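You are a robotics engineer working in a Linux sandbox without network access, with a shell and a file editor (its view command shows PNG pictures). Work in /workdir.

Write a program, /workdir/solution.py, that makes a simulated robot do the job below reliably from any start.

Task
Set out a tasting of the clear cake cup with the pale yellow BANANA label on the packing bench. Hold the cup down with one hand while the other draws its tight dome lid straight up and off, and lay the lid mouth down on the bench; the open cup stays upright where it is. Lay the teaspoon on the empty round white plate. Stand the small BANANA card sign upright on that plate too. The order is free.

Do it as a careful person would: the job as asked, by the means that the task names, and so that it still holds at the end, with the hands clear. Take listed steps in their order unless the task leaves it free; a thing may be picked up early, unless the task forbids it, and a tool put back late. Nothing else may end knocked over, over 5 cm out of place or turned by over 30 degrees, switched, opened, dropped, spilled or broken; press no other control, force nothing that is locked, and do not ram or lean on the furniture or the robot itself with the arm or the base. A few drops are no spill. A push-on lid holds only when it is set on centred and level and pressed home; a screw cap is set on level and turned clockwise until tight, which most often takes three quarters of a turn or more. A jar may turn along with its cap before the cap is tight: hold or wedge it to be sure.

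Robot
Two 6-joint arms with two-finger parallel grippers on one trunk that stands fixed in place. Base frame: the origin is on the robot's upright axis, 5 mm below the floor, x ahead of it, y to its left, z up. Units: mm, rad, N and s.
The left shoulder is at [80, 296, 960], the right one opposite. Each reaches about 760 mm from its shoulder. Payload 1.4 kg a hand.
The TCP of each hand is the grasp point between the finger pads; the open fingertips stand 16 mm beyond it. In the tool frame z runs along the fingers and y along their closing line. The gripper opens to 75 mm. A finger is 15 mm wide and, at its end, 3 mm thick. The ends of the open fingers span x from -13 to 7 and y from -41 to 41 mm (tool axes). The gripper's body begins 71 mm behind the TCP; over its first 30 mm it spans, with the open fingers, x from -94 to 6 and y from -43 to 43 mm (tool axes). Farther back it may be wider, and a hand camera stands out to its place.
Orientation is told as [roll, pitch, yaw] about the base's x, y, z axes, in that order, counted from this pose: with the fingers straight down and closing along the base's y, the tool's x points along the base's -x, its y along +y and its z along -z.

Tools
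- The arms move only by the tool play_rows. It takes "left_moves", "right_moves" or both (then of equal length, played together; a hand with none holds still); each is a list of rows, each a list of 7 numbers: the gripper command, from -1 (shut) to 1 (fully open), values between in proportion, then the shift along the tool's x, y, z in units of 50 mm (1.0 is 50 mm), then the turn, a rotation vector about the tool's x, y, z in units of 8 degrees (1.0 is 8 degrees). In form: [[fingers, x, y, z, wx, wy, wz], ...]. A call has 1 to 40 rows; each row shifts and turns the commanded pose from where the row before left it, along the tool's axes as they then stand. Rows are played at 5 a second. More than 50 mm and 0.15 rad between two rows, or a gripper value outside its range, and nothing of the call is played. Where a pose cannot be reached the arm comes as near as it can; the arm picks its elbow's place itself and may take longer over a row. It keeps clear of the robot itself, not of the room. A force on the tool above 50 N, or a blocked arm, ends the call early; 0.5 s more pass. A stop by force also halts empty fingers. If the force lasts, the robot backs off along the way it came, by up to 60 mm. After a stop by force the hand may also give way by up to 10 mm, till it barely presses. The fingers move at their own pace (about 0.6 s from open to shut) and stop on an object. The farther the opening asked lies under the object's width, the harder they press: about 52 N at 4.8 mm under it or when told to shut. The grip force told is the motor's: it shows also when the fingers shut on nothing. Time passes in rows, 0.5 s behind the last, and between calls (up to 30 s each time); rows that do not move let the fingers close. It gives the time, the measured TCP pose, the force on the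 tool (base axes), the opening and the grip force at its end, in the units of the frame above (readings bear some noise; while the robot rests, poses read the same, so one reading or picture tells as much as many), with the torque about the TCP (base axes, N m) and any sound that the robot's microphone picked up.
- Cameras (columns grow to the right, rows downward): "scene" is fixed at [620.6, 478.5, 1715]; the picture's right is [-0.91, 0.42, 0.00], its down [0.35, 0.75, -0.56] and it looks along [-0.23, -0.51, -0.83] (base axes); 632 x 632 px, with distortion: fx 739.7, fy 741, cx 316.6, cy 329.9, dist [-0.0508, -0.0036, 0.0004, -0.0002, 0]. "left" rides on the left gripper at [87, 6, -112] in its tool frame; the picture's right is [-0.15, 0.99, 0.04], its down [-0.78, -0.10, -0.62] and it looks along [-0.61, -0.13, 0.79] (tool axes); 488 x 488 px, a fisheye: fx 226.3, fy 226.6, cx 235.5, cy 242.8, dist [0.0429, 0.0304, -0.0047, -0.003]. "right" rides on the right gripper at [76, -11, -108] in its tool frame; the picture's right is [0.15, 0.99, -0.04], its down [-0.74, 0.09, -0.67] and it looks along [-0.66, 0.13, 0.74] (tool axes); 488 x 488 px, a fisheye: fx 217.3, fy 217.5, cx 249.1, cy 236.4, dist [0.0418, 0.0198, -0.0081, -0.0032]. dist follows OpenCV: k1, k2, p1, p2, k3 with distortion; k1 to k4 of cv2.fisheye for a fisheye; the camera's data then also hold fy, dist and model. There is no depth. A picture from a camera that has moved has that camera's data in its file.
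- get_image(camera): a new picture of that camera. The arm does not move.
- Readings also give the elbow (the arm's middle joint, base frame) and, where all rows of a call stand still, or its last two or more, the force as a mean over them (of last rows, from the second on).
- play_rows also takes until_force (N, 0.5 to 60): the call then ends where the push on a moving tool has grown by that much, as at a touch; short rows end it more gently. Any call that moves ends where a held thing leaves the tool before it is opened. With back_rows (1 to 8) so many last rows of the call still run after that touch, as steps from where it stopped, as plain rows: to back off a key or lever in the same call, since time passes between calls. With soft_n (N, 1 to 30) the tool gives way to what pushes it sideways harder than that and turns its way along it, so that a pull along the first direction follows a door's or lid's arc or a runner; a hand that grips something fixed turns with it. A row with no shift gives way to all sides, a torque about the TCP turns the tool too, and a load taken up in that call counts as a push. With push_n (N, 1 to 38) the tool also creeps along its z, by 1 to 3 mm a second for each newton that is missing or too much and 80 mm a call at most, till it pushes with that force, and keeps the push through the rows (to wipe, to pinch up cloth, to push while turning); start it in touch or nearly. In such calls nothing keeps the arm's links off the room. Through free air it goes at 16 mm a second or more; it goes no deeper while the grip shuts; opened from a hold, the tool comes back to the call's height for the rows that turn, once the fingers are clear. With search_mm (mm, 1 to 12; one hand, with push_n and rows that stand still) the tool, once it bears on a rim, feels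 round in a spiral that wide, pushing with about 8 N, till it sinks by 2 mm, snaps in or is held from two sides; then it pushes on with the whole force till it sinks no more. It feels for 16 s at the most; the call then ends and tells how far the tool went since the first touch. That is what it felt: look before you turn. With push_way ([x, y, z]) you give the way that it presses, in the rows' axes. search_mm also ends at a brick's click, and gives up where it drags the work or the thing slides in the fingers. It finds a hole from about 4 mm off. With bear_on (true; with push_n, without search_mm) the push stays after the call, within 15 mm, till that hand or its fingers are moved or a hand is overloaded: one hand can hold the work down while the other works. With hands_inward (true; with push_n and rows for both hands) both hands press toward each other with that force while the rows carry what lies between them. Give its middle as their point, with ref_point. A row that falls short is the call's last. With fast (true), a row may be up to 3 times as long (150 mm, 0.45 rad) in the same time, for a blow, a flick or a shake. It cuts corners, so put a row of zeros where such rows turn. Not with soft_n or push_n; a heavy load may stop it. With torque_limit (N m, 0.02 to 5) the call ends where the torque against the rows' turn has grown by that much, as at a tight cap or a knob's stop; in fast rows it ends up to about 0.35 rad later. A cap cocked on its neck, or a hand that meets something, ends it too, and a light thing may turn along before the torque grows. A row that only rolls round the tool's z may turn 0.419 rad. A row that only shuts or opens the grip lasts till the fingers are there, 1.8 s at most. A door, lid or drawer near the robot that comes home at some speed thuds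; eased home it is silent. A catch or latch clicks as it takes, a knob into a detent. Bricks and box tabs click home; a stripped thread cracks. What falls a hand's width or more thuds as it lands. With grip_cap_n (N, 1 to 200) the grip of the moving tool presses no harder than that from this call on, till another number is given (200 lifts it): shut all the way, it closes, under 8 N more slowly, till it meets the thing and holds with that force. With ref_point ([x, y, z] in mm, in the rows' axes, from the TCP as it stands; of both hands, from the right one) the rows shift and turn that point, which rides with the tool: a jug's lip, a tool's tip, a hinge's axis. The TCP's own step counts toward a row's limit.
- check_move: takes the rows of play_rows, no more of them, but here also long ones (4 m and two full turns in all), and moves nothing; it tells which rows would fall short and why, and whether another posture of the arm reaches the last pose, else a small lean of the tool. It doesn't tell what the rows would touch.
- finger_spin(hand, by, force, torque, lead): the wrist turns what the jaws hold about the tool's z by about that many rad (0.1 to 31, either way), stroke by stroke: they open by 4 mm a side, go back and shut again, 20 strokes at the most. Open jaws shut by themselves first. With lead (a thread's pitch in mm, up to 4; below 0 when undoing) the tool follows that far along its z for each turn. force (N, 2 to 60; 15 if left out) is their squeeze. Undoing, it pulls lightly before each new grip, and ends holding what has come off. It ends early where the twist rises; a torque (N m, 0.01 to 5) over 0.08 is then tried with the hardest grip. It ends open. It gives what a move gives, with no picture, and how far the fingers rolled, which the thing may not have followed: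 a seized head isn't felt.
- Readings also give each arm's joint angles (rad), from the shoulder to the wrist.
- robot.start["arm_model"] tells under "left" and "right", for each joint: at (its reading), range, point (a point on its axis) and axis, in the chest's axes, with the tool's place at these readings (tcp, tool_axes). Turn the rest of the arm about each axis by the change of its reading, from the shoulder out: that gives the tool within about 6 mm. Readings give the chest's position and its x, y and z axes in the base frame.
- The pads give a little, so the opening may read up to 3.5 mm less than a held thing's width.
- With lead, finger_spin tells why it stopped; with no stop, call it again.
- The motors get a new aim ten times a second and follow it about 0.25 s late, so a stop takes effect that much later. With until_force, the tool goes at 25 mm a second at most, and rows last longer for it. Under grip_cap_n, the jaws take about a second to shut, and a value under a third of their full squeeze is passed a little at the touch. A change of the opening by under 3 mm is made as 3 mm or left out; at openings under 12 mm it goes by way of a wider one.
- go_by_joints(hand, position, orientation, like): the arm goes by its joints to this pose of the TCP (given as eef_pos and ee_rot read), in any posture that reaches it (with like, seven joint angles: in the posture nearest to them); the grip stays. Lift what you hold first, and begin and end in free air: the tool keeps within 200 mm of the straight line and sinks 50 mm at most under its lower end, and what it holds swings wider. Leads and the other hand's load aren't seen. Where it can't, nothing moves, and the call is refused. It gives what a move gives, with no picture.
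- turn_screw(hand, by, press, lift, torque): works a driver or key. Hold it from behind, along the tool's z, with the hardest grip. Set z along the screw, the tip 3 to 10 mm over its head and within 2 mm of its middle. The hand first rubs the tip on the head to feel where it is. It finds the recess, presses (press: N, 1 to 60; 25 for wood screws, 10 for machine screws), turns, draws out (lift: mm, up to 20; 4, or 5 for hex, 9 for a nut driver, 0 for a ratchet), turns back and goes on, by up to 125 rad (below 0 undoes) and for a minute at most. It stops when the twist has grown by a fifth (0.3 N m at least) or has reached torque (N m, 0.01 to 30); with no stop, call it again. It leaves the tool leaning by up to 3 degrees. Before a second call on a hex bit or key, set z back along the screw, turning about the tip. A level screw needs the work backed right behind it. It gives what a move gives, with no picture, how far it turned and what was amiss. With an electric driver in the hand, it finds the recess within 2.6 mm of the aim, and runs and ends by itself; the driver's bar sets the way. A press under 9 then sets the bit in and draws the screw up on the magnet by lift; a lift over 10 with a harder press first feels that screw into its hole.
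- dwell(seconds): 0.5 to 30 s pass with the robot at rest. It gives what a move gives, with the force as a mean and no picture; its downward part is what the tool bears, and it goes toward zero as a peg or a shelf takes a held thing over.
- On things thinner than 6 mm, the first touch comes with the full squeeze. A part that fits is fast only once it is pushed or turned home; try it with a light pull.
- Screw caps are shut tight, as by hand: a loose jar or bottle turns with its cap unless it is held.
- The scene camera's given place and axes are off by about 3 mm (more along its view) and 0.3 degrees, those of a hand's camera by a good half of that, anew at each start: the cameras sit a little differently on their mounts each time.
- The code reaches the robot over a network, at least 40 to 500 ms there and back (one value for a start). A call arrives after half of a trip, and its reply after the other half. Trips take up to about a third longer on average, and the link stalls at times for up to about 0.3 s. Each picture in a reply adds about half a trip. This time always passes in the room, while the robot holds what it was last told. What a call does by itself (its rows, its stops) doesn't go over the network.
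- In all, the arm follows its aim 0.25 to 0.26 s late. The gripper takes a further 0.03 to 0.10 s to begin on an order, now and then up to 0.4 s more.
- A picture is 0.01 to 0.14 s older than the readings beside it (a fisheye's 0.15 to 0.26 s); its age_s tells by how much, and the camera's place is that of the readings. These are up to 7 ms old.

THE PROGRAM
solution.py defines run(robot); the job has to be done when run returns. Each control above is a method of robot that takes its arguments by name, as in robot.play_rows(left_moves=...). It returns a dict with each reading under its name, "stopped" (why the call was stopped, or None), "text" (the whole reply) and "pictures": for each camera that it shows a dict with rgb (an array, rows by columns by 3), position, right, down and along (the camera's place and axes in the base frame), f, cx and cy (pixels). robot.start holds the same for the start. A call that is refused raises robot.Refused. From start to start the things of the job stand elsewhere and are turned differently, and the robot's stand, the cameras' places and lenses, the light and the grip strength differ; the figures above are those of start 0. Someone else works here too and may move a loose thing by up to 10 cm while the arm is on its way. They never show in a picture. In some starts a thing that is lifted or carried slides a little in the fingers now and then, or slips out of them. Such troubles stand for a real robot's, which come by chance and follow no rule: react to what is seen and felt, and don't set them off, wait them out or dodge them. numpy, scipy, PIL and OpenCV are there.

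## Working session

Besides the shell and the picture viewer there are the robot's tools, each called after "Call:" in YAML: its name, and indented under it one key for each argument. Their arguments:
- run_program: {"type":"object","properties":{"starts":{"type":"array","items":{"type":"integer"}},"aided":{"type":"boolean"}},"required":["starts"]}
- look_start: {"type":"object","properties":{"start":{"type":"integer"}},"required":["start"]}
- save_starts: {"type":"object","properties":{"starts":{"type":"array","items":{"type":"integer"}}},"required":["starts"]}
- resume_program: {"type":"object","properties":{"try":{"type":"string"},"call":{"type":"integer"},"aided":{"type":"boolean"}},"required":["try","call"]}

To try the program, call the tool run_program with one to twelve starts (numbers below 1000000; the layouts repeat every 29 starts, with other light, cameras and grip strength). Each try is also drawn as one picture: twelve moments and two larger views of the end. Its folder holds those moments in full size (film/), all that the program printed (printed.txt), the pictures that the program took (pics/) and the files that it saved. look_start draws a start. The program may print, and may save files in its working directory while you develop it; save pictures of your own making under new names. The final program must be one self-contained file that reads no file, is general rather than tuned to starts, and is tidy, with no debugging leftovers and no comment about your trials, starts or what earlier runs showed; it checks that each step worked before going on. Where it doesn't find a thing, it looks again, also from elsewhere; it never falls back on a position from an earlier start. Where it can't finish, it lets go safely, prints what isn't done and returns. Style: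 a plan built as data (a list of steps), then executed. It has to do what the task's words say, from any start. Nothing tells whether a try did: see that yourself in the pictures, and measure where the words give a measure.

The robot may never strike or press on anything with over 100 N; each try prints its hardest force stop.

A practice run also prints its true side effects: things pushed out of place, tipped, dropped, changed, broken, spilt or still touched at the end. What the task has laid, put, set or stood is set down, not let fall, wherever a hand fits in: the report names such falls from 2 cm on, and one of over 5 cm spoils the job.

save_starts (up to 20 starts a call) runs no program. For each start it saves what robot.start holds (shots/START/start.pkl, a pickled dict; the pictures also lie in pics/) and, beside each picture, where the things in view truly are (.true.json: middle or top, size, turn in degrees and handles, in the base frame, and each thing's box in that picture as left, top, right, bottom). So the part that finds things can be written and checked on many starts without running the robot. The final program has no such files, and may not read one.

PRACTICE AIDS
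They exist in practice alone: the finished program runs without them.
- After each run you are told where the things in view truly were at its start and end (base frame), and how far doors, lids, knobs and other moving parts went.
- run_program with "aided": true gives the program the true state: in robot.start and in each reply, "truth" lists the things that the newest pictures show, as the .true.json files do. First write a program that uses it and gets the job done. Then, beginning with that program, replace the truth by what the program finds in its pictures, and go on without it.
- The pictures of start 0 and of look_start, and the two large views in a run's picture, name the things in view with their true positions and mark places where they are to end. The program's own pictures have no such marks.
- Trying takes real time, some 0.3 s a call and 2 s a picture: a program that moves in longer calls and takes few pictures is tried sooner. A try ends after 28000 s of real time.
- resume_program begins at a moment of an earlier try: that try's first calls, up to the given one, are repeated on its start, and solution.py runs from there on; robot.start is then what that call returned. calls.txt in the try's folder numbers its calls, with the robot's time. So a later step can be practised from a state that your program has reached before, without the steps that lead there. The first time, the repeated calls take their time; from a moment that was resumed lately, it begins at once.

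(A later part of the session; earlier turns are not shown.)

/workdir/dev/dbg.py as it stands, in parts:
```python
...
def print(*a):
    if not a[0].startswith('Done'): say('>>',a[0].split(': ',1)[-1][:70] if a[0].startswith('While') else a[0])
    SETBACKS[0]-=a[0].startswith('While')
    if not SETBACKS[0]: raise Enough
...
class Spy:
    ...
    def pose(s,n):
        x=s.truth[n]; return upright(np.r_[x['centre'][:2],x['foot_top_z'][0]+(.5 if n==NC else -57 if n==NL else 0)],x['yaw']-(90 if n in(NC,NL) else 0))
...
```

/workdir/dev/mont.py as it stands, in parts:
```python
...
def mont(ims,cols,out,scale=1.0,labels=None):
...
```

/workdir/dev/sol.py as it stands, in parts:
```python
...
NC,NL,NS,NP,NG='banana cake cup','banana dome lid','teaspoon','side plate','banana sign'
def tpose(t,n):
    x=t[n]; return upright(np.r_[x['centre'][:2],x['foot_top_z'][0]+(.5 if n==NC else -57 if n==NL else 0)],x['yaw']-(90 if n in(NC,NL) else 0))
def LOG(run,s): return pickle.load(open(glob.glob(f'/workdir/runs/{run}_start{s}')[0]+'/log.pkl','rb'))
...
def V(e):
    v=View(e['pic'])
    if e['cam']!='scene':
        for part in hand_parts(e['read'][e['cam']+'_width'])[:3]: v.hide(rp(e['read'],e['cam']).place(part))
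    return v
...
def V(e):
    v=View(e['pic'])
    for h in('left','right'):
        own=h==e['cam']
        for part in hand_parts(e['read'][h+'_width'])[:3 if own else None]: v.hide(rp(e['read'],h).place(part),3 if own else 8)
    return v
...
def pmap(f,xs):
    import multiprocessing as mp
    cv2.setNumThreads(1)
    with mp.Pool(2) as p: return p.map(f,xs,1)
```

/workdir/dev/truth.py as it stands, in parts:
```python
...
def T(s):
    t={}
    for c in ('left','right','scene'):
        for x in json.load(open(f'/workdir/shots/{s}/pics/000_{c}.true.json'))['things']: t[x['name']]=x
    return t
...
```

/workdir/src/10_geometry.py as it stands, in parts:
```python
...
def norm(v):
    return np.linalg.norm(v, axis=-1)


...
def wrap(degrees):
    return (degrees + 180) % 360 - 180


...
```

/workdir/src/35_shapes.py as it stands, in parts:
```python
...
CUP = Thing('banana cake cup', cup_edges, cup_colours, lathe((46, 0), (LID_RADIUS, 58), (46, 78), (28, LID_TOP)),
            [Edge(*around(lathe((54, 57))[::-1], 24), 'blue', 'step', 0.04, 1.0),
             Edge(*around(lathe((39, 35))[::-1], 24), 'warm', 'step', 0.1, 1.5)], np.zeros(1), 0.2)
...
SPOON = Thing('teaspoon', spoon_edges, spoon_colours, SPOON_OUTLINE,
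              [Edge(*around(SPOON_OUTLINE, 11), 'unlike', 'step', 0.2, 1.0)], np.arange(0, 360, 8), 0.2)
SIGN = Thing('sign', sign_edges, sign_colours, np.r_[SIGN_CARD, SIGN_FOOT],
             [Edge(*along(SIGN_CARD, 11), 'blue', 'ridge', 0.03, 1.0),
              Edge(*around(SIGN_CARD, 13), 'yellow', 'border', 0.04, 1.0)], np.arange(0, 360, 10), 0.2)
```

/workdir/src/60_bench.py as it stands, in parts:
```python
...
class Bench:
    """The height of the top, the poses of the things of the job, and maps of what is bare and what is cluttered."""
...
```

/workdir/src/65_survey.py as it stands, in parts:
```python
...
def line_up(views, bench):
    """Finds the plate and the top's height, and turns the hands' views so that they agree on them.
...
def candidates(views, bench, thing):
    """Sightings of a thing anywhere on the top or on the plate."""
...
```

```bash
cd /workdir && cat src/50_arms.py src/70_transfer.py src/75_handle.py
```

```text
# ---------------------------------------------------------------- moving the arms

FULL_OPENING = 75.0
FULL_SQUEEZE = 200.0
ROWS_PER_CALL = 40
NO_LOAD = np.zeros((0, 3))


class Setback(Exception):
    """A step did not go as it should."""


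class Slip(Setback):
    """What a hand held has left it."""


class Body:
    """The robot with its newest readings."""

    def __init__(self, robot):
        self.robot = robot
        self.readings = robot.start
        self.sounds = ''
        self.left, self.right = self.arms = Arm(self, 'left'), Arm(self, 'right')

    def play(self, paths, **options):
        """Plays equally long lists of commanded poses, one for each arm that moves."""
        moves = {f'{arm.side}_moves': arm.rows(path) for arm, path in paths.items()}
        try:
            self.readings = self.robot.play_rows(**moves, **options)
        except self.robot.Refused as refusal:
            raise Setback(f'a move was refused: {refusal}') from refusal
        stopped = self.readings['stopped']
        self.sounds += str(self.readings.get('heard') or '')
        for arm, path in paths.items():
            fell_short = any(key.startswith(f'{arm.side} hand out of reach') for key in self.readings)
            arm.command = arm.pose if stopped or fell_short else path[-1]
            if stopped and 'left the tool' in stopped and f'({arm.side} hand)' in stopped:
                arm.load = NO_LOAD
        if stopped:
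            raise (Slip if 'left the tool' in stopped else Setback)(f'a move was stopped: {stopped}')

    def sweep(self, aims, rows):
        """Moves the arms' commanded poses together."""
        self.play({arm: [arm.command.toward(reachable(arm.side, aim), (k + 1) / rows) for k in range(rows)]
                   for arm, aim in aims.items()})

    def view(self, camera):
        view = View(self.robot.get_image(camera=camera)['pictures'][camera])
        for arm in self.arms:
            own = arm.side == camera
            for part in hand_parts(arm.width)[:3 if own else None]:
                view.hide(arm.pose.place(part), 3 if own else 8)
        return view


class Arm:
    def __init__(self, body, side):
        self.body, self.side = body, side
        self.command = self.pose
        self.opening = self.width
        self.load = NO_LOAD  # points on what it carries, in tool axes
        self.loaded_at = None

    def reading(self, name):
        return self.body.readings[f'{self.side}_{name}']

    @property
    def pose(self):
        axes = Rotation.from_euler('xyz', self.reading('ee_rot')).as_matrix() @ np.diag([-1, 1, -1])
        return Pose(self.reading('eef_pos'), axes)

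    @property
    def width(self):
        return self.reading('width')

    def view(self):
        return self.body.view(self.side)

    def rows(self, path):
        fingers = float(np.clip(2 * self.opening / FULL_OPENING - 1, -1, 1))
        steps = [before.inverse() @ after for before, after in zip([self.command] + path, path)]
        return [[fingers, *(step.p / 50).tolist(), *(np.degrees(to_rotvec(step.R)) / 8).tolist()] for step in steps]

    def follow(self, way, pace):
        """Moves the commanded pose through the given ones, by at most `pace` mm a row."""
        way = [self.command] + way
        gaps = np.array([a.gap(b) for a, b in zip(way, way[1:])])
        marks = np.r_[0, np.cumsum(np.maximum(gaps[:, 0] / pace, gaps[:, 1] / min(7.5, pace / 2)) + 1e-6)]
        stops = np.interp(np.linspace(0, marks[-1], int(np.ceil(marks[-1])) + 1)[1:], marks, np.arange(len(way)))
        legs = np.minimum(stops.astype(int), len(way) - 2)
        path = [way[leg].toward(way[leg + 1], stop - leg) for leg, stop in zip(legs, stops)]
        for first in range(0, len(path), ROWS_PER_CALL):
            self.body.play({self: path[first:first + ROWS_PER_CALL]})

    def glide(self, target, pace=10.0):
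        """Goes straight to a pose, allowing for the lag that the joints have now."""
        aim = Pose(self.command.p + target.p - self.pose.p, target.R @ self.pose.R.T @ self.command.R)
        self.follow([reachable(self.side, aim)], pace)

    def reach(self, target, within=1.5, pace=10.0, nudges=8):
        """Goes to a pose and nudges the sticking joints till the readings show it there (mm and degrees)."""
        if slack(self.side, target) < -40:
            raise Setback(f'a place is beyond the {self.side} arm')
        if max(self.pose.gap(target)) > 8:
            self.glide(target, pace)
        per_degree = np.radians([1, 1, 1, *np.degrees([1, 1, 1])])[:, None]
        for _ in range(nudges):
            if max(self.pose.gap(target)) < within or norm(self.reading('wrist_force')) > 20:
                break
            if norm(self.command.p - self.pose.p) > 45:
                self.follow([self.pose], pace)
                raise Setback(f'something is in the way of the {self.side} hand')
            joints = within_limits(joints_for(self.side, self.command))
            slopes = jacobian(self.side, joints) * per_degree
            miss = np.r_[target.p - self.pose.p, np.degrees(to_rotvec(target.R @ self.pose.R.T))]
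            nudge = np.linalg.solve(slopes.T @ slopes + 0.25 * np.eye(6), slopes.T @ miss)
            self.follow([tool_pose(self.side, within_limits(joints + 0.85 * nudge))], pace)

    def travel(self, target, floor, pace=35.0):
        """Swings to a pose by the joints, raised at the shoulder so that hand and load pass above `floor(points)`."""
        ends = [within_limits(joints_for(self.side, pose)) for pose in (self.command, target)]
        joints = np.linspace(*ends, 25)
        lifts = np.arange(40.0)[:, None] * np.array([0, -1, 0, 0, 0, 0])
        points = tool_pose(self.side, joints[:, None] + lifts).place(np.r_[hand_points(self.width), self.load])
        needed = np.argmax(np.all(points[..., 2] >= floor(points), -1), 1)
        arch = np.minimum(np.maximum.accumulate(needed), np.maximum.accumulate(needed[::-1])[::-1])
        joints = joints + lifts[arch]
        joints = np.r_[np.linspace(ends[0], joints[0], 6), joints, np.linspace(joints[-1], ends[1], 6)]
        self.follow([tool_pose(self.side, q) for q in joints], pace)

    def touch_down(self, target):
        """Lowers the hand toward a pose, and a little beyond if need be, till it stops sinking."""
        heights = [self.pose.p[2]]
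        while len(heights) < 18 and heights[-1] > target.p[2] - 25:
            drift = np.clip(0.4 * (target.p - self.pose.p), -1, 1)
            self.follow([self.command.shifted((drift[0], drift[1], -3.5))], 3.5)
            heights.append(self.pose.p[2])
            slack_taken_up = heights[0] - heights[-1] > 4 or len(heights) > 7
            if slack_taken_up and len(heights) > 2 and heights[-3] - heights[-1] < 2:
                return heights
        return heights

    def grip(self, opening, squeeze=FULL_SQUEEZE):
        self.opening = opening
        with suppress(Slip):
            self.body.play({self: [self.command] * 2}, grip_cap_n=squeeze)

    def carry(self, thing, held):
        self.load, self.loaded_at = held.inverse().place(thing.solid[::1 + len(thing.solid) // 40]), self.pose

    def budge(self, shift, pace=5.0):
        self.follow([self.command.shifted(shift)], pace)


# ---------------------------------------------------------------- planning the spoon's and the sign's way to the plate

PAD = np.array([-3.0, 0.0, 8.0])

# A thing is pinched at one of its `points`, the likeliest first, in the plane through its x axis that leans by `lean`;
# the fingers may meet that plane up to `play` degrees aslant. It goes `offset` beside the plate's middle.
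Handling = namedtuple('Handling', 'points lean play opening thinnest offset')
HANDLING = {SPOON: Handling(vector((-5, 12, -25, -42), 0, 10), 0, 20, 34, 1.2, 44),
            SIGN: Handling(vector((0, -20, 20), -4, 35), SIGN_LEAN, 36, 48, 1.2, 27)}
Transfer = namedtuple('Transfer', 'cost arm grasp held spot')


def short_of(poses, mm):
    """The poses from which the hand comes down to these, halfway between straight down and along its fingers."""
    return poses.shifted(mm * unit(UP - poses.R[..., 2]))


def strain(arm, poses):
    """A cost that grows as the joints near their limits, and is infinite out of reach."""
    spare = slack(arm.side, poses)
    return np.where(spare > 0, np.maximum(22 - spare, 0) ** 2 / 12, np.inf)


def awkwardness(bench, arm, poses, opening, ignored):
    """The cost of working at each pose: strain there and on the way in, crowding, and nearness to the top."""
    cost = strain(arm, poses) + 0.3 * strain(arm, short_of(poses, 60))
    reached = np.isfinite(cost)
    headroom = poses[reached].place(np.concatenate(hand_parts(opening)[2:]))[..., 2].min(-1) - bench.level
    headroom -= PLATE_HEIGHT * (PLATE in ignored)
    cost[reached] += bench.crowding(poses[reached].place(hand_points(opening)), ignored)
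    cost[reached] += np.where(headroom > 6, np.maximum(30 - headroom, 0), np.inf)
    return cost


def plan_transfer(arms, bench, thing, spots, spot_costs):
    """The easiest way for one of the arms to take a thing from where it is to one of the spots."""
    how = HANDLING[thing]
    point, side, down = combinations(np.arange(len(how.points)), (0, 180), np.arange(30, 151, 5))
    aligned = Pose(R=turn('z', side) @ pointing(0, down)) @ Pose(-PAD)
    skew, slant = combinations(np.arange(-50, 51, 10), np.linspace(-1, 1, 9))
    met = turn('z', skew) @ turn('x', slant * how.play - how.lean)
    grasps = Pose(how.points[point, None], met) @ aligned[:, None]
    held = Pose(how.points[point], turn('x', -how.lean)) @ aligned
    options = []
    for arm in arms:
        taking = awkwardness(bench, arm, bench.poses[thing] @ grasps, how.opening, [thing])
        taking += skew ** 2 / 20 + 70 * slant ** 2
        leaving = awkwardness(bench, arm, spots @ held[:, None], how.opening, [thing, PLATE]) + spot_costs
        costs = taking.min(1) + leaving.min(1) + (down - 90) ** 2 / 80 + norm(how.points[point] - how.points[0]) ** 2 / 25
        best = np.argmin(costs)
        options.append(Transfer(costs[best], arm, grasps[best, np.argmin(taking[best])], held[best],
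                                spots[np.argmin(leaving[best])]))
    return min(options, key=lambda option: option.cost)


def spots_on_plate(bench, thing):
    """Poses beside the plate's middle, with a cost for nearing its rim or what is already on it.

    Lying crosswise costs too, as the hands could hardly set the other thing alongside.
    """
    yaw, side = combinations(np.arange(0, 360, 10), np.arange(0, 360, 18))
    middle = bench.poses[PLATE].p
    spots = upright(middle + HANDLING[thing].offset * heading(yaw + side), yaw)
    outline = spots.place(around(thing.solid, 8)[0] * (1, 1, 0))
    extent = norm(outline - middle).max(-1)
    costs = 2 * (bench.crowding(outline, [thing, PLATE]) + extent - extent.min()) + 40 * heading(yaw)[:, 1] ** 2
    fits = extent < PLATE_RADIUS - 2
    return spots[fits].raised(PLATE_FLOOR), costs[fits]


def bare_places(bench, thing, radius):
    """Places on the top for a thing of this radius, with a cost for want of room."""
    room = cv2.distanceTransform(bench.bare.astype(np.uint8), cv2.DIST_L2, 5)[::3, ::3] * CELL
    places, room = bench.places[::3, ::3][room > radius], room[room > radius]
    nearby = places[:, None] + lathe((radius + 15, 0), (radius / 2, 0))[::4]
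    return places, np.maximum(radius + 40 - room, 0) ** 2 / 10 + bench.crowding(nearby, [thing])


def spots_on_the_way(bench, thing):
    """Poses on the top, between the arms, at which one hand can leave a thing for the other."""
    places, costs = bare_places(bench, thing, 55)
    costs += np.max([norm(places - shoulder) for shoulder in SHOULDER.values()], 0)
    place, yaw = combinations(np.argsort(costs)[:12], np.arange(0, 360, 20))
    return upright(places[place], yaw), (costs[place] - costs.min(initial=np.inf)) / 3


# ---------------------------------------------------------------- taking and setting down

def track(view, thing, pose, shift=6.0):
    """Where a thing that is expected at about this pose shows in a view; None if it doesn't."""
    for offsets in (np.zeros((1, 3)), 2.5 * shift * heading(np.arange(0, 360, 60))):
        best = max((thing.fit(view, pose.shifted(offset), shift) for offset in offsets), key=lambda seen: seen.quality)
        if best.quality > thing.least_quality:
            return best.pose
    return None


def close_in(arm, thing, pose, stations, within=2.5):
    """Takes the hand through poses told in the thing's axes, steering by its camera. Returns the thing's pose as seen."""
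    for station in stations:
        arm.reach(pose @ station, within)
        pose = track(arm.view(), thing, pose)
        if pose is None:
            raise Setback(f'the {thing.name} is not where it was')
    return pose


def take(bench, thing, plan):
    arm, pose, how = plan.arm, bench.poses[thing], HANDLING[thing]
    arm.opening = how.opening
    arm.travel(pose @ short_of(plan.grasp, 65), bench.high_road)
    pose = close_in(arm, thing, pose, [short_of(plan.grasp, 65), short_of(plan.grasp, 35)])
    if thing is SPOON:
        arm.reach(pose @ plan.grasp.raised(10))
        arm.touch_down(pose @ plan.grasp)
    else:
        arm.reach(pose @ plan.grasp, within=2.5)
    arm.grip(0)
    if arm.width < how.thinnest:
        raise Setback(f'the fingers missed the {thing.name}')
    del bench.poses[thing]
    arm.carry(thing, plan.held)
    arm.budge(55 * UP, 8)


def release(arm):
    arm.load = NO_LOAD
    arm.grip(min(arm.width + 22, FULL_OPENING))
    arm.follow([short_of(arm.command, 75)], 10)


def set_down(bench, thing, plan):
    arm, plate = plan.arm, bench.poses[PLATE]
    final = plate.inverse() @ plan.spot @ plan.held
    arm.travel(plate @ final.raised(35), bench.high_road if thing is SPOON else bench.low_road, pace=20)
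    plate = close_in(arm, PLATE, plate, [final.raised(35), final.raised(20)])
    arm.reach(plate @ final.raised(14))
    arm.touch_down(plate @ final)
    bench.poses[thing] = plan.spot
    release(arm)


def put_on_plate(thing, body, bench):
    """Where no hand reaches both the thing and the plate, it is first brought to where the other hand can take it."""
    plan = plan_transfer(body.arms, bench, thing, *spots_on_plate(bench, thing))
    if plan.cost > 150:
        halfway = plan_transfer(body.arms, bench, thing, *spots_on_the_way(bench, thing))
        plan = halfway if halfway.cost + 120 < plan.cost else plan
    if np.isinf(plan.cost):
        raise Setback(f'no hand can take the {thing.name}')
    take(bench, thing, plan)
    set_down(bench, thing, plan)


def let_go(body, bench):
    """Puts back what a hand still carries, and takes both hands up and away."""
    for arm in reversed(body.arms):
        with suppress(Setback):
            if len(arm.load):
                arm.travel(arm.loaded_at.raised(30), bench.low_road, pace=20)
                arm.reach(arm.loaded_at.raised(15))
                arm.touch_down(arm.loaded_at)
        with suppress(Setback):
            if arm.pose.p[2] < bench.level + CLUTTER_HEIGHT + 30:
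                release(arm)
```

```bash
cd /workdir && cat src/80_lid.py src/85_open.py src/90_plan.py
```

```text
# ---------------------------------------------------------------- planning how to open the cup

# The cup and its lid are wider than the hands open. Both have ten flats, one of them under the label. One hand pinches
# the lid at the edge of its crown while the other holds the cup's wall. A cup that is just beyond the right arm, or
# turned the wrong way, first gets a nudge. The nudge, the hold and the pinch are poses in the cup's axes.
Opening = namedtuple('Opening', 'cost nudge holder hold puller pinch')
CORNERS = np.arange(18, 360, 36)
CROWN_HEIGHT, CROWN_WIDTH = 91.5, 54.5
LONGEST_NUDGE = 40


def crown_grip(way, down):
    return upright((0, 0, 0), way) @ Pose((7, 0, CROWN_HEIGHT), pointing(0, down)) @ Pose((-5, 0, -16))


LAYING = crown_grip(0, 31)


def way_of(pose):
    return unit(pose.R[..., 2] * (1, 1, 0))


def backed(pose, back, up=0.0):
    return pose.shifted(UP * up - way_of(pose) * back)


def hand_costs(bench, costs, poses):
    """Adds the cost of crowding to those of the poses that can be reached."""
    reached = np.isfinite(costs)
    costs[reached] += 0.5 * bench.crowding(poses[reached].place(hand_points(FULL_OPENING)), [CUP, OPEN_CUP, LID])
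    return costs


def pinch_costs(bench, arm, poses):
    return hand_costs(bench, strain(arm, backed(poses, -3, 10)), poses)


def hold_costs(bench, arm, poses):
    spare = slack(arm.side, poses)
    return hand_costs(bench, np.where(spare > -4, 4 * np.maximum(7 - spare, 0), np.inf), poses)


def corner_holds(body, bench, cups):
    """The left hand grips the wall across a corner."""
    corner, off, down, lean, low = combinations(CORNERS, (-5, 0, 5), (42, 46, 52), (-7, 0, 7), (0, 5, 10))
    axes = turn('x', lean) @ pointing(0, down, 180)
    holds = upright((0, 0, 0), corner + off) @ Pose((-29, 0, 42), axes) @ Pose((-3, 0, -16))
    pinches = crown_grip(corner + 108, 19 - low)
    costs = hold_costs(bench, body.left, cups @ holds) + pinch_costs(bench, body.right, cups @ pinches)
    costs += np.abs(lean) + 2 * np.abs(off) + np.abs(down - 46) / 2 + low / 2
    return costs, body.left, holds, body.right, pinches


def fingertip_holds(body, bench, cups):
    """The stretched right arm's shut fingertips bear on a flat: a weaker hold, but one that reaches farther."""
    corner, down = combinations(CORNERS, (4, 9))
    holds = upright((0, 0, 0), corner + 90) @ Pose((-48, 0, 45), pointing(0, down, -90)) @ Pose((3, 0, -16))
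    pinches = crown_grip(corner, 20)
    costs = hold_costs(bench, body.right, cups @ holds) + pinch_costs(bench, body.left, cups @ pinches)
    costs += 45 + down + np.abs(joints_for('right', cups @ holds)[..., 4] - 7) / 2
    return costs, body.right, holds, body.left, pinches


def plan_opening(body, bench, place):
    """The easiest way to open the cup, if it stands at this place."""
    cup = Pose(place, bench.poses[CUP].R)
    slide, turns = combinations(np.arange(0, LONGEST_NUDGE - bench.cup_nudged + 1, 4), np.arange(-18, 19, 3))
    cups = upright(place + slide[:, None] * heading(azimuth(SHOULDER['right'] - place)), cup.yaw + turns)
    nudging = slide ** 2 / 25 + np.abs(turns) / 4 + 14 * (slide + np.abs(turns) > 0)
    options = []
    for scheme in (corner_holds, fingertip_holds):
        costs, holder, holds, puller, pinches = scheme(body, bench, cups[:, None])
        costs += nudging[:, None]
        k, best = np.unravel_index(np.argmin(costs), costs.shape)
        options.append(Opening(costs[k, best], cup.inverse() @ cups[k], holder, holds[best], puller, pinches[best]))
    plan = min(options, key=lambda option: option.cost)
    if np.isinf(plan.cost):
        raise Setback('the two hands cannot both reach the cup')
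    return plan


def spot_for_lid(bench, arm, near):
    """The lid's pose on a bare place, turned the way that the hand should come."""
    places, costs = bare_places(bench, LID, LID_RADIUS)
    ways = azimuth(places - SHOULDER[arm.side])[:, None] + np.arange(-45, 46, 15)
    spots = upright(places[:, None] - UP * LID_MOUTH, ways)
    costs = (costs + norm(places - near) / 6)[:, None] + awkwardness(bench, arm, spots @ LAYING, FULL_OPENING, [LID])
    if not np.isfinite(costs).any():
        raise Setback('there is no bare place for the lid within reach')
    return spots[np.unravel_index(np.argmin(costs), costs.shape)]


# ---------------------------------------------------------------- opening the cup

def approach(bench, arm, thing, grasp):
    """Brings the hand to where a grasp on the cup or the lid begins. Returns the pose as this hand sees it."""
    station = backed(grasp, 45, 35)
    arm.travel(bench.poses[thing] @ station, bench.low_road)
    return close_in(arm, thing, bench.poses[thing], [station])


def holds_lid(arm):
    return arm.width > CROWN_WIDTH - 2.5


def pinch_crown(bench, arm, thing, pinch):
    """The fingers start low on the dome and ride up to the crown's edge. Returns the pose as this hand sees it."""
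    arm.opening = FULL_OPENING
    pose = approach(bench, arm, thing, pinch)
    for depth in (5, 7.5, 3.5):
        pose = close_in(arm, thing, pose, [backed(pinch, 5, 9)])
        arm.reach(pose @ pinch.raised(-depth), within=1.2, nudges=5)
        say('  at', arm.side, (pose @ pinch).inverse().place(arm.pose.p), slack(arm.side, pose @ pinch).round())
        arm.grip(CROWN_WIDTH - 5, 3)
        arm.budge(-8 * UP)
        arm.grip(CROWN_WIDTH - 8)
        if holds_lid(arm):
            return pose
        arm.grip(FULL_OPENING)
    raise Setback('the fingers find no hold on the lid')


def leave_lid(arm):
    arm.load = NO_LOAD
    arm.grip(FULL_OPENING)
    arm.follow([arm.command.raised(30), backed(arm.command, 40, 75)], 10)


def easiest_pinch(bench, arm, poses):
    """A grip on the crown that suits the arm with the lid at all of these poses."""
    corner, down = combinations(CORNERS, (20, 27, 34))
    pinches = crown_grip(corner, down)
    costs = sum(pinch_costs(bench, arm, pose @ pinches) for pose in poses) + down
    if np.isinf(costs.min()):
        raise Setback('the lid is out of reach')
    return pinches[np.argmin(costs)]


def nudge_cup(bench, arm, nudge):
    """Slides and turns the shut cup by its lid."""
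    cup = bench.poses[CUP]
    seen = pinch_crown(bench, arm, CUP, easiest_pinch(bench, arm, [cup, cup @ nudge]))
    bench.poses[CUP], bench.cup_nudged = cup @ nudge, bench.cup_nudged + norm(nudge.p)
    arm.budge(6 * UP)
    arm.reach(Pose(seen.p, cup.R) @ nudge @ Pose(seen.p, cup.R).inverse() @ arm.pose, within=2, pace=4, nudges=4)
    leave_lid(arm)


def pull_apart(body, plan):
    """Holds the cup down and draws the lid up ever harder, till it pops.

    The hands lean on each other for friction, and more so whenever the hold slips. The holding hand gives way to that,
    lest it spring forward at the pop and shove the cup far.
    """
    holder, puller = plan.holder, plan.puller
    at_rest, gripping = {arm: arm.command for arm in body.arms}, holder.opening > 0
    ahead, aside, height = way_of(holder.pose), np.cross(UP, way_of(puller.pose)), puller.pose.p[2]
    lever = holder.pose.place((0, 0, 16)) - puller.pose.place((5, 0, 10))

    def exert(rows):
        drawing, give = pull * UP - lean * ahead, 1.5 * (lean - 3) * aside * gripping
        aims = {puller: straining(puller.side, at_rest[puller], drawing, np.cross(lever, drawing)),
                holder: straining(holder.side, at_rest[holder], (lean - 2) * ahead - 0.45 * pull * UP)}
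        with suppress(Slip):
            body.sweep({arm: aim.shifted(give) for arm, aim in aims.items()}, rows)

    def slip():
        return puller.pose.p[2] - holder.pose.p[2] - holder.width

    lean, pull = 3, 0
    p0, h0 = puller.pose.p, holder.pose.p
    with suppress(Setback):
        exert(6)
        holder.grip(64 * gripping, lean + 2)
        while 'pop' not in body.sounds and pull < 26 and lean < (14 if gripping else 24) and puller.pose.p[2] < height + 25:
            before = slip()
            exert(2)
            if slip() < before + 1.5:
                lean, pull = lean + 0.5 * (not gripping), pull + 0.5
            elif 'pop' not in body.sounds:
                say('   slip', lean, pull, np.int32([(puller.pose.p - p0)[2], (holder.pose.p - h0)[2]]), holder.width)
                lean += 1
                holder.grip(64 * gripping, lean + 2)
    say('   end', lean, pull, 'P', np.int32(puller.pose.p - p0), 'H', np.int32(holder.pose.p - h0), holder.width, puller.width, body.sounds)
    with suppress(Slip):
        body.sweep({puller: at_rest[puller].raised(70 * ('pop' in body.sounds)), holder: backed(at_rest[holder], 10)}, 12)
    holder.grip(FULL_OPENING * gripping)
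    holder.follow([backed(holder.command, 35, 15), backed(holder.command, 70, 70)], 12)


def draw_lid(body, bench, plan):
    holder, puller = plan.holder, plan.puller
    holder.opening = FULL_OPENING if holder is body.left else 0
    cup = approach(bench, holder, CUP, plan.hold)
    pinch_crown(bench, puller, CUP, plan.pinch)
    cup = close_in(holder, CUP, cup, [backed(plan.hold, 45, 35), backed(plan.hold, 20, 2)], within=1.5)
    holder.reach(cup @ plan.hold, within=1.2, nudges=4)
    puller.carry(LID, plan.pinch)
    pull_apart(body, plan)
    if 'pop' not in body.sounds:
        puller.load = NO_LOAD
        raise Setback('the lid did not come off')
    bench.lid_is_off = True
    bench.poses[LID] = bench.poses[OPEN_CUP] = bench.poses.pop(CUP)
    holder.travel(PARKED[holder.side], bench.high_road)


def lay_lid(bench, arm, spot):
    """The lid's far edge lands first; under a light grip it then swings level."""
    if not holds_lid(arm):
        arm.load = NO_LOAD
        raise Slip('the lid has slipped out of the fingers')
    final = spot @ LAYING
    arm.travel(final.raised(45), bench.low_road, pace=15)
    arm.reach(final.raised(35), within=4, nudges=3)
    arm.touch_down(final)
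    arm.grip(CROWN_WIDTH - 8, 6)
    arm.budge(-6 * UP)
    arm.budge(14 * UP)
    bench.poses[LID] = spot
    leave_lid(arm)


def open_cup(body, bench):
    """The right arm's reach is tight, so the plan goes by where its own camera sees the cup."""
    plan = plan_opening(body, bench, bench.poses[CUP].p)
    seen = approach(bench, body.right, CUP, plan.pinch if plan.puller is body.right else plan.hold)
    plan = plan_opening(body, bench, seen.p)
    if max(plan.nudge.gap(Pose())) > 1:
        body.right.travel(PARKED['right'], bench.low_road)
        nudge_cup(bench, body.left, plan.nudge)
    spot = spot_for_lid(bench, plan.puller, seen.p)
    draw_lid(body, bench, plan)
    lay_lid(bench, plan.puller, spot)


def move_lid(body, bench):
    """Takes a lid that has fallen back onto the cup to the bench."""
    arm, lid = body.left, bench.poses[LID]
    spot, pinch = spot_for_lid(bench, arm, lid.p), easiest_pinch(bench, arm, [lid])
    pinch_crown(bench, arm, LID, pinch)
    arm.carry(LID, pinch)
    arm.budge(55 * UP)
    lay_lid(bench, arm, spot)


# ---------------------------------------------------------------- the plan

Step = namedtuple('Step', 'text needs action is_done')
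ATTEMPTS = 5


def is_on_plate(thing, bench):
    return thing in bench.poses and norm((bench.poses[thing].p - bench.poses[PLATE].p)[:2]) < 0.7 * PLATE_RADIUS


def is_open(bench):
    return bench.lid_is_off and OPEN_CUP in bench.poses


def lid_is_laid(bench):
    return LID in bench.poses and bench.poses[LID].p[2] < bench.level - LID_MOUTH / 2


PLAN = [
    Step('lay the teaspoon on the plate', SPOON, partial(put_on_plate, SPOON), partial(is_on_plate, SPOON)),
    Step('draw the lid off the banana cake cup', CUP, open_cup, is_open),
    Step('lay the lid mouth down on the bench', LID, move_lid, lid_is_laid),
    Step('stand the sign on the plate', SIGN, partial(put_on_plate, SIGN), partial(is_on_plate, SIGN)),
]


def look_for(step, body, bench):
    """Surveys, from further lookouts if need be, till the step shows as done or the thing that it needs is found."""
    for lookouts in LOOKOUTS:
        with suppress(Setback):
            survey(body, bench, lookouts)
            if step.is_done(bench) or step.needs in bench.poses:
                return
    raise Setback(f'the {step.needs.name if PLATE in bench.poses else PLATE.name} is not to be seen')


def run(robot):
    body, bench = Body(robot), Bench()
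    for arm in body.arms:
        arm.follow([arm.command.raised(max(bench.level + CLUTTER_HEIGHT - arm.pose.p[2], 0))], 35)
    for step in PLAN:
        try:
            if step.needs not in bench.poses:
                look_for(step, body, bench)
            for _ in range(ATTEMPTS):
                if step.is_done(bench):
                    break
                try:
                    step.action(body, bench)
                except Setback as setback:
                    print(f'While trying to {step.text}: {setback}.')
                    let_go(body, bench)
                look_for(step, body, bench)
        except Setback as setback:
            print(f'Cannot {step.text}: {setback}.')
    for step in PLAN:
        print(f'{"Done" if step.is_done(bench) else "NOT done"}: {step.text}.')
```

```bash
cd /workdir && for f in sol.py dbg.py none.py true_survey.py n6.py m1.py ed.py d.sh; do echo "#### $f"; cat dev/$f; done; ls runs | tail -5; ls shots | wc -l; ls shots
```

```text
#### sol.py
import glob,sys,pickle,time,json
sys.path.insert(0,'/workdir/dev')
for _f in sorted(glob.glob('/workdir/src/[0-9]*.py')): exec(compile(open(_f).read(),_f,'exec'))
from truth import T as TR,S as ST
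from mont import mont
np.set_printoptions(precision=1, suppress=True, linewidth=200)
NC,NL,NS,NP,NG='banana cake cup','banana dome lid','teaspoon','side plate','banana sign'
def tpose(t,n):
    x=t[n]; return upright(np.r_[x['centre'][:2],x['foot_top_z'][0]+(.5 if n==NC else -57 if n==NL else 0)],x['yaw']-(90 if n in(NC,NL) else 0))
def LOG(run,s): return pickle.load(open(glob.glob(f'/workdir/runs/{run}_start{s}')[0]+'/log.pkl','rb'))
def rp(d,h): return Pose(d[h+'_eef_pos'],Rotation.from_euler('xyz',d[h+'_ee_rot']).as_matrix()@np.diag([-1,1,-1]))
def V(e):
    v=View(e['pic'])
    if e['cam']!='scene':
        for part in hand_parts(e['read'][e['cam']+'_width'])[:3]: v.hide(rp(e['read'],e['cam']).place(part))
    return v
def crop(v,p,mm,size=400,pts=None):
    c=v.pixels(p); r=max(8,int(mm*v.focal[0]/norm(p-v.camera.p))); S=size/(2*r)
    M=np.array([[S,0,size/2-S*c[0]],[0,S,size/2-S*c[1]]])
    im=cv2.warpAffine(v.rgb[...,::-1].copy(),M,(size,size),flags=cv2.INTER_CUBIC)
    if pts is not None:
        for u in (v.pixels(pts)-c)*S+size/2: cv2.circle(im,(int(round(u[0])),int(round(u[1]))),1,(0,0,255),-1)
    return im
def epts(v,shape,p): return p.place(np.concatenate([e.points for e in shape(p.inverse().place(v.camera.p))]))
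def MOV(run,s): return pickle.load(open(f'/workdir/runs/{run}_start{s}/moves.pkl','rb'))
def V(e):
    v=View(e['pic'])
    for h in('left','right'):
        own=h==e['cam']
        for part in hand_parts(e['read'][h+'_width'])[:3 if own else None]: v.hide(rp(e['read'],h).place(part),3 if own else 8)
    return v
def say(*a): pass
def pmap(f,xs):
    import multiprocessing as mp
    cv2.setNumThreads(1)
    with mp.Pool(2) as p: return p.map(f,xs,1)
#### dbg.py


# ---- DEV ONLY
import pickle, time
np.set_printoptions(precision=1, suppress=True, linewidth=200)
NC,NL,NS,NP,NG='banana cake cup','banana dome lid','teaspoon','side plate','banana sign'
NAME={CUP:NC,OPEN_CUP:NC,LID:NL,SPOON:NS,PLATE:NP,SIGN:NG}
_print=print
def say(*a):
    with open('dbg.txt','a') as f: _print(*a,file=f)
SETBACKS=[3]
class Enough(BaseException): pass
def print(*a):
    if not a[0].startswith('Done'): say('>>',a[0].split(': ',1)[-1][:70] if a[0].startswith('While') else a[0])
    SETBACKS[0]-=a[0].startswith('While')
    if not SETBACKS[0]: raise Enough
SPY=[]
class Spy:
    def __init__(s, robot):
        s.r=robot; s.start=robot.start; s.Refused=robot.Refused; s.log=[]; s.truth={}; s.tag=''; s.n=0; s.moves=[]; s.th=NS
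        s.take(robot.start); SPY.append(s)
    def take(s,d):
        if 'left_eef_pos' in d: s.last={k:v for k,v in d.items() if k not in('pictures','arm_model')}
        for t in d.get('truth',[]): s.truth[t['name']]=t
        return d
    def play_rows(s,**k):
        s.n+=1; d=s.take(s.r.play_rows(**k)); s.moves.append((s.n,k,s.last))
        if (d['stopped'] or d.get('heard')) and d.get('heard')!='pop': say('   !',s.n,str(d['stopped'])[15:62],d.get('heard'))
        return d
    def get_image(s,camera):
        s.n+=1; d=s.take(s.r.get_image(camera=camera)); s.log.append(dict(tag=s.tag,n=s.n,cam=camera,pic=d['pictures'][camera],read=s.last,truth=dict(s.truth))); return d
    def pose(s,n):
        x=s.truth[n]; return upright(np.r_[x['centre'][:2],x['foot_top_z'][0]+(.5 if n==NC else -57 if n==NL else 0)],x['yaw']-(90 if n in(NC,NL) else 0))
    def tell(s,*names):
        return ' | '.join(f"{n.split()[-1]} {np.int32(s.truth[n]['centre'])} y{s.truth[n]['yaw']:.0f} t{s.truth[n]['tilt']}" for n in names if n in s.truth)
    def save(s): pickle.dump(s.log,open('log.pkl','wb')); pickle.dump(s.moves,open('moves.pkl','wb'))
def hook(name,before=None,after=None,tag=True):
    f=globals()[name]
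    def g(*a,**k):
        if tag: SPY[0].tag=name
        if before: before(*a,**k)
        r=f(*a,**k)
        if after: after(r,*a,**k)
        return r
    globals()[name]=g
def _surveyed(r,body,bench,*a):
    s=SPY[0]; o=[]
    for th,p in bench.poses.items():
        t=s.pose(NAME[th]) if NAME[th] in s.truth else Pose()
        o.append('%s %d,%d'%(th.name.split()[-1][-5:],*(p.p-t.p)[:2].round())+(' z%d'%(p.p-t.p)[2] if th is PLATE else '' if th is OPEN_CUP else ' y%d'%wrap(p.yaw-t.yaw)))
    s.log[-1]['bench']={th.name:(p.p,p.R) for th,p in bench.poses.items()}
    say('survey',s.n,'; '.join(o))
def _dn(p): return -np.degrees(np.arcsin(p.R[2,2]))
hook('survey',after=_surveyed)
hook('track',after=lambda r,view,thing,pose,*a,**k:SPY[0].log[-1].setdefault('tracks',[]).append((thing.name,(pose.p,pose.R),None if r is None else (r.p,r.R))),tag=False)
hook('take',before=lambda bench,th,plan:setattr(SPY[0],'th',NAME[th]) or say('take',SPY[0].n,th.name,plan.arm.side,'cost %.0f dn %.0f'%(plan.cost,_dn(plan.grasp)),'spot',plan.spot.p.round(),plan.spot.yaw.round()))
hook('set_down',before=lambda bench,th,plan:say('  w',plan.arm.width))
def _rel(arm):
    if SPY[0].truth and SPY[0].tag=='set_down': arm.view(); say('  release',SPY[0].n,arm.width,SPY[0].tell(SPY[0].th))
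hook('release',before=_rel,tag=False)
def _open(body,bench,plan):
    SPY[0].c0=SPY[0].pose(NC) if SPY[0].truth else None
    say('open',SPY[0].n,plan.holder.side,'cost %.0f s%.0f t%.0f hold %.0f/%.0f pinch dn %.0f'%(plan.cost,norm(plan.nudge.p),plan.nudge.yaw,azimuth(way_of(bench.poses[CUP]@plan.hold)),_dn(plan.hold),_dn(plan.pinch)),SPY[0].tell(NC))
hook('draw_lid',before=_open)
hook('open_cup'); hook('move_lid'); hook('approach')
hook('nudge_cup',before=lambda *a:say('nudge',SPY[0].n,SPY[0].tell(NC)),after=lambda r,b,arm,n:SPY[0].truth and arm.view())
hook('pull_apart',before=lambda *a:say('  pull',SPY[0].n,SPY[0].tell(NC)),after=lambda r,body,plan,l:SPY[0].truth and (plan.holder.view(),say('  after',SPY[0].tell(NC))))
hook('lay_lid',before=lambda bench,arm,spot:say('  lay',SPY[0].n,spot.p.round(),spot.yaw.round(),arm.width))
_run=run
def run(robot):
    spy=Spy(robot)
    try: _run(spy); say('END',spy.tell(NC,NL,NS,NG,NP))
    except Enough: say('ENOUGH')
    finally: spy.save()
#### none.py

#### true_survey.py

EXTRA=True
_rng=np.random.default_rng()
def survey(body,bench,lookouts):
    s=SPY[0]; s.tag='survey'; first=PLATE not in bench.poses
    if first and EXTRA:
        s.tag='extra'
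        for l in LOOKOUTS[1:]: look_around(body,bench,l)
    s.tag='survey'; views=look_around(body,bench,lookouts)
    bench.level=s.pose(NP).p[2]; good=line_up(views,bench); bench.level=s.pose(NP).p[2]
    bench.poses={th:s.pose(NAME[th])@upright(_rng.normal(0,4,3),_rng.normal(0,3)) for th in (PLATE,SPOON,SIGN,*((OPEN_CUP,LID) if bench.lid_is_off else (CUP,)))}
    chart(good,bench)
#### n6.py
import os; os.environ['OMP_NUM_THREADS']=os.environ['OPENBLAS_NUM_THREADS']='1'
exec(open('/workdir/dev/sol.py').read())
def one(a):
    L=[e for e in LOG(*a) if e['tag']=='survey'][:3]; t=L[2]['truth']; views=[V(e) for e in L]; bench=Bench(); o=[]
    for v in views:
        s=search(v,PLATE,bench.places_in_reach())[:1]
        o.append('%.2f %s t%d'%(s[0].quality,np.int32(s[0].pose.p-tpose(t,NP).p),s[0].pose.tilt) if s else '-')
    good=line_up(views,bench); bench.poses.update({CUP:tpose(t,NC),SPOON:tpose(t,NS),SIGN:tpose(t,NG)}); chart(good,bench); print(a[1],*o,sep=' | ')
    im=np.stack([bench.bare*160,bench.bare*160,bench.bare*160+bench.cluttered*200],-1)
    for n,x in t.items():
        if 900<x['centre'][2]<1000: im[map_cells(np.array(x['centre'])+lathe((x['size'][1]/2,0)))]=(0,255,0)
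    return im[::-1,::-1].astype(np.uint8)
J=eval(sys.argv[1]); mont(pmap(one,J),4,'/workdir/dev/z.png',1.5,[j[1] for j in J])
#### m1.py
import os; os.environ['OMP_NUM_THREADS']=os.environ['OPENBLAS_NUM_THREADS']='1'
exec(open('/workdir/dev/sol.py').read())
def one(a):
    run,s=a; L=LOG(run,s); es=[[e for e in L if e['cam']==c][0] for c in('scene','left','right')]; views=[V(e) for e in es]; t=L[2]['truth']
    t0=time.time(); bench=Bench(); good=line_up(views,bench); o=['%2d n%d %s'%(s,len(good),(bench.poses[PLATE].p-tpose(t,NP).p).round())]
    for th,N in((CUP,NC),(SPOON,NS),(SIGN,NG)):
        S=sorted(candidates(views,bench,th),key=lambda x:-x.quality); T=tpose(t,N)
        ok=[norm((x.pose.p-T.p)[:2])<30 and(th is CUP or abs(wrap(x.pose.yaw-T.yaw))<18) for x in S]
        g=[x for x,k in zip(S,ok) if k]; b=[x for x,k in zip(S,ok) if not k]
        o.append((('%.2f v%d e%2d'%(g[0].quality,g[0].parts[0],norm((g[0].pose.p-T.p)[:2]))) if g else 'NONE')+(' bad %.2f v%d @%d'%(b[0].quality,b[0].parts[0],norm((b[0].pose.p-T.p)[:2])) if b else '')+('' if ok[:1]==[True] else ' !!!'))
        if S: bench.poses[th]=S[0].pose
        if th is CUP and g: o.append('y'+str([int(wrap(turned_to_label(v,CUP.fit(v,g[0].pose,6).pose).yaw-T.yaw)) for v in views[:2]]))
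    chart(good,bench); print(' | '.join(o),'%.0fs'%(time.time()-t0))
    im=np.stack([bench.bare*160,bench.bare*160,bench.bare*160+bench.cluttered*200],-1)
    for n,x in t.items():
        if 900<x['centre'][2]<1000: im[map_cells(np.array(x['centre'])+lathe((x['size'][1]/2,0)))]=(0,255,0)
    return im[::-1,::-1].astype(np.uint8)
J=eval(sys.argv[1]); mont(pmap(one,J),4,'/workdir/dev/z.png',1.6,[j[1] for j in J])
#### ed.py
def sub(p,a,b):
    import glob
    p=glob.glob('/workdir/src/%s*'%p)[0] if '/' not in p else p
    s=open(p).read(); assert s.count(a)==1,(p,a,s.count(a)); open(p,'w').write(s.replace(a,b))
def between(p,a,b,new):
    import glob
    p=glob.glob('/workdir/src/%s*'%p)[0] if '/' not in p else p
    s=open(p).read(); i=s.index(a); j=s.index(b,i) if b else len(s); open(p,'w').write(s[:i]+new+s[j:])
#### d.sh
cd /workdir; r=$(ls runs | tail -1 | cut -c1-3); for d in $(ls -d runs/${1:-$r}_* | sort -V); do echo "== $d"; cut -c1-${2:-190} $d/dbg.txt; done
042_start7
043_start15
043_start23
043_start7
044_start7
40
0
1
10
11
12
13
14
15
16
17
18
19
2
20
21
22
23
24
25
26
27
28
29
3
30
31
32
33
34
35
36
37
38
39
4
5
6
7
8
9
```

```bash
cd /workdir && sed -i "s/if 900<x\['centre'\]\[2\]<1000:/if 'size' in x and 900<x['centre'][2]<1000:/" dev/n6.py dev/m1.py && time python3 dev/n6.py "[('041',s) for s in (23,7,15,18,14,3)]+[('040',6),('042',16)]"; cat dev/truth.py dev/mont.py; ls -d runs/04*
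```

```text
23 | 0.90 [-2  0  0] t0 | 0.90 [ 2  0 -7] t1 | 0.94 [ 4 -3  0] t0
15 | 0.87 [ 4 -4  2] t1 | 0.85 [-12  -2  -7] t1 | 0.92 [-12   0 -10] t2
14 | 0.91 [-4 -4 -7] t0 | 0.89 [ -6   8 -16] t3 | 0.81 [ -7 -25  -8] t3
6 | 0.59 [-3 -1 -9] t0 | 0.88 [ 6 -3  2] t5 | 0.48 [15 14  4] t4
7 | 0.84 [ 1 -4  2] t0 | 0.87 [-17  12 -19] t2 | 0.90 [4 8 4] t2
18 | 0.82 [ 0 -1  0] t0 | 0.39 [ 15 -28  -2] t5 | 0.66 [10 16 -1] t4
3 | 0.90 [-8 -1  2] t0 | 0.69 [14 -6  7] t3 | 0.94 [ 6 -9 -6] t1
16 | 0.87 [-4 -1 -1] t0 | 0.74 [ 7  5 -2] t1 | 0.32 [-50 -19   3] t5
import json,pickle
def T(s):
    t={}
    for c in ('left','right','scene'):
        for x in json.load(open(f'/workdir/shots/{s}/pics/000_{c}.true.json'))['things']: t[x['name']]=x
    return t
def S(s): return pickle.load(open(f'/workdir/shots/{s}/start.pkl','rb'))
import sys,cv2,numpy as np
def mont(ims,cols,out,scale=1.0,labels=None):
    ims=[cv2.resize(i,None,fx=scale,fy=scale,interpolation=cv2.INTER_AREA if scale<1 else cv2.INTER_CUBIC) for i in ims]
    h=max(i.shape[0] for i in ims);w=max(i.shape[1] for i in ims)
    rows=(len(ims)+cols-1)//cols
    M=np.zeros((rows*h,cols*w,3),np.uint8)
    for k,i in enumerate(ims):
        r,c=divmod(k,cols);M[r*h:r*h+i.shape[0],c*w:c*w+i.shape[1]]=i
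        if labels is not None: cv2.putText(M,str(labels[k]),(c*w+4,r*h+18),0,0.6,(0,0,255),2)
    cv2.imwrite(out,M)
runs/040_start10
runs/040_start3
runs/040_start6
runs/040_start7
runs/041_start14
runs/041_start15
runs/041_start18
runs/041_start23
runs/041_start3
runs/041_start7
runs/042_start16
runs/042_start23
runs/042_start3
runs/042_start7
runs/043_start15
runs/043_start23
runs/043_start7
runs/044_start7
real	0m15.120s
user	0m27.730s
sys	0m1.016s
```

View /workdir/dev/z.png

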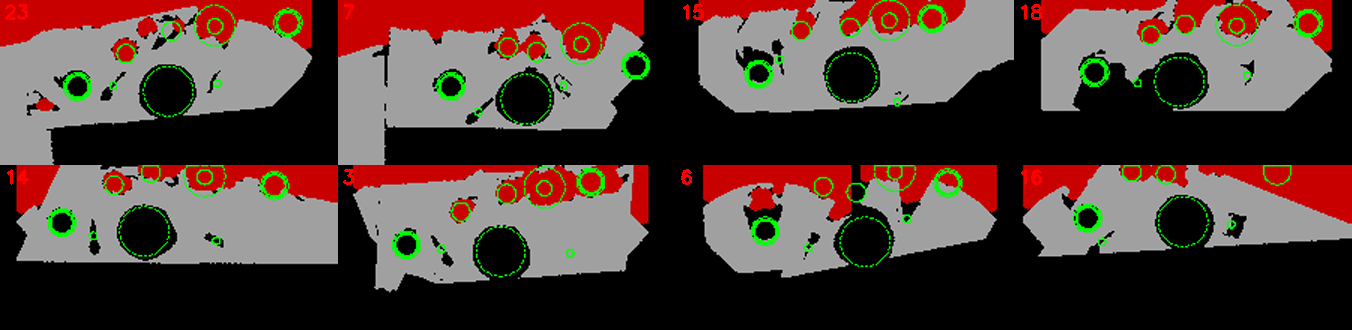

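```bash
cd /workdir && cat > dev/o1.py <<'E'
exec(open('/workdir/dev/sol.py').read())
ims=[]
for a in eval(sys.argv[1]):
    L=[e for e in LOG(*a[:2]) if e['tag']=='survey']; k=3*(a[2] if len(a)>2 else 0)
    ims+=[cv2.resize(e['pic']['rgb'][...,::-1],(488,488),interpolation=cv2.INTER_AREA) for e in L[k:k+3]]
mont(ims,3,'/workdir/dev/z.png',float(sys.argv[2]) if len(sys.argv)>2 else 0.9)
E
python3 dev/o1.py "[('041',23),('040',6)]"
```

```text
(no output)
```

View /workdir/dev/z.png

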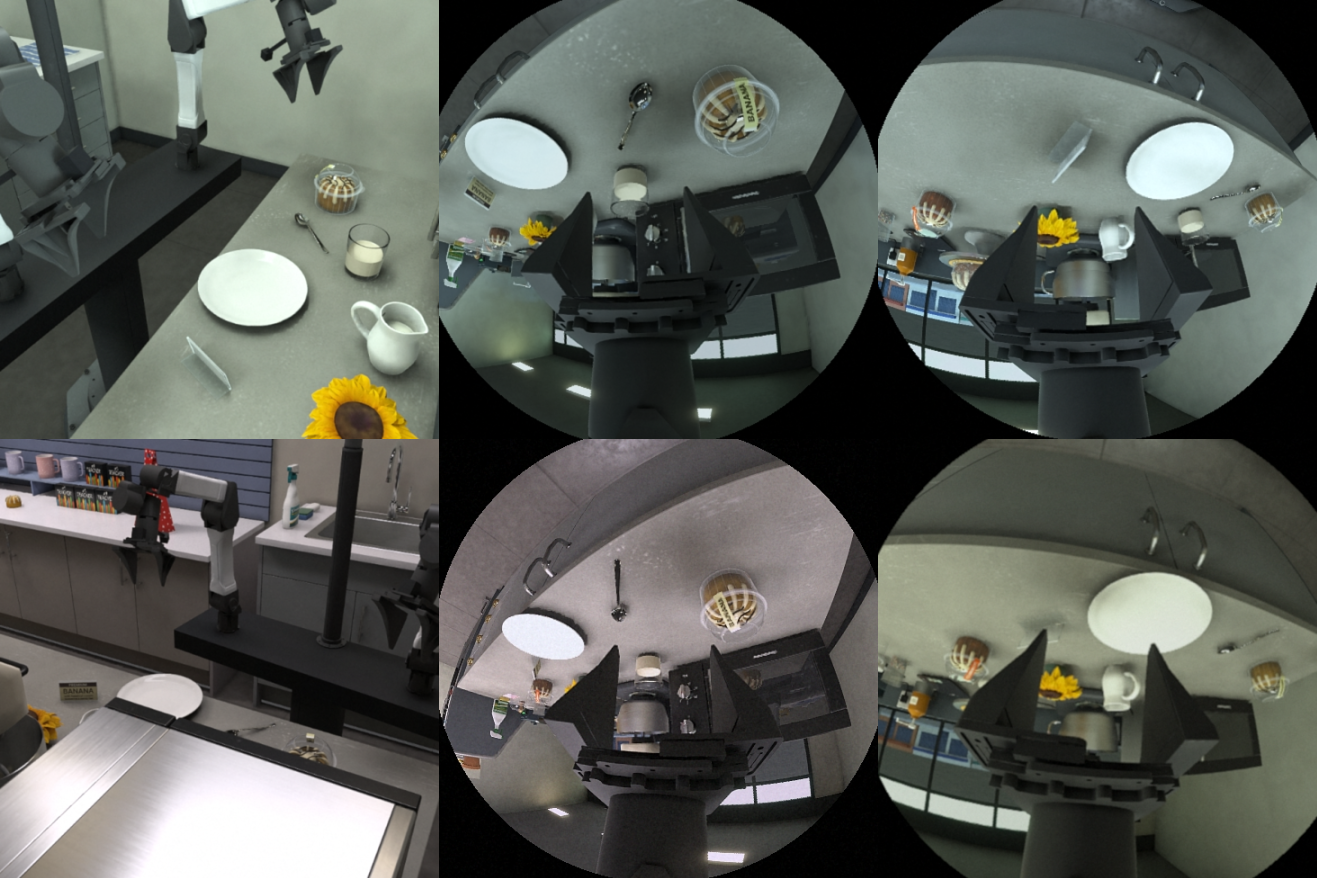

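```bash
cd /workdir && cat > dev/m1.py <<'E'
import os; os.environ['OMP_NUM_THREADS']=os.environ['OPENBLAS_NUM_THREADS']='1'
exec(open('/workdir/dev/sol.py').read())
def one(a):
    L=LOG(*a[:2]); k=[i for i,e in enumerate(L) if e['cam']=='scene'][a[2] if len(a)>2 else 0]; es=L[k:k+3]; views=[V(e) for e in es]; t=es[2]['truth']
    t0=time.time(); bench=Bench(); good=line_up(views,bench); o=['%s n%d'%(a,len(good))]
    for th,N in((CUP,NC),(SPOON,NS),(SIGN,NG)):
        S=sorted(candidates(views,bench,th),key=lambda x:-x.quality); T=tpose(t,N)
        ok=[norm((x.pose.p-T.p)[:2])<30 and(th is CUP or abs(wrap(x.pose.yaw-T.yaw))<18) for x in S]
        g=[x for x,k in zip(S,ok) if k]; b=[x for x,k in zip(S,ok) if not k]
        o.append((('%.2f v%d e%2d'%(g[0].quality,g[0].parts[0],norm((g[0].pose.p-T.p)[:2]))) if g else 'NONE')+(' bad %.2f v%d @%d'%(b[0].quality,b[0].parts[0],norm((b[0].pose.p-T.p)[:2])) if b else '')+('' if ok[:1]==[True] else ' !!!'))
        if S: bench.poses[th]=S[0].pose
    print(' | '.join(o),'%.0fs'%(time.time()-t0),flush=True)
J=eval(sys.argv[1]); pmap(one,J)
E
python3 - <<'E'
import glob,pickle
for d in sorted(glob.glob('/workdir/runs/0[34]*')):
    try: L=pickle.load(open(d+'/log.pkl','rb'))
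    except Exception as e: continue
    k=[i for i,e in enumerate(L) if e['cam']=='scene' and [x['cam'] for x in L[i+1:i+3]]==['left','right']]
    if k: print(d.split('/')[-1],len(k),end='; ')
E
```

```text
036_start14 1; 036_start15 1; 040_start10 9; 040_start3 8; 040_start6 14; 040_start7 8; 041_start14 7; 041_start15 6; 041_start18 7; 041_start23 6; 041_start3 6; 041_start7 6; 042_start16 6; 042_start23 5; 042_start3 5; 042_start7 4; 043_start15 1; 043_start23 1; 043_start7 1; 044_start7 1; 
```

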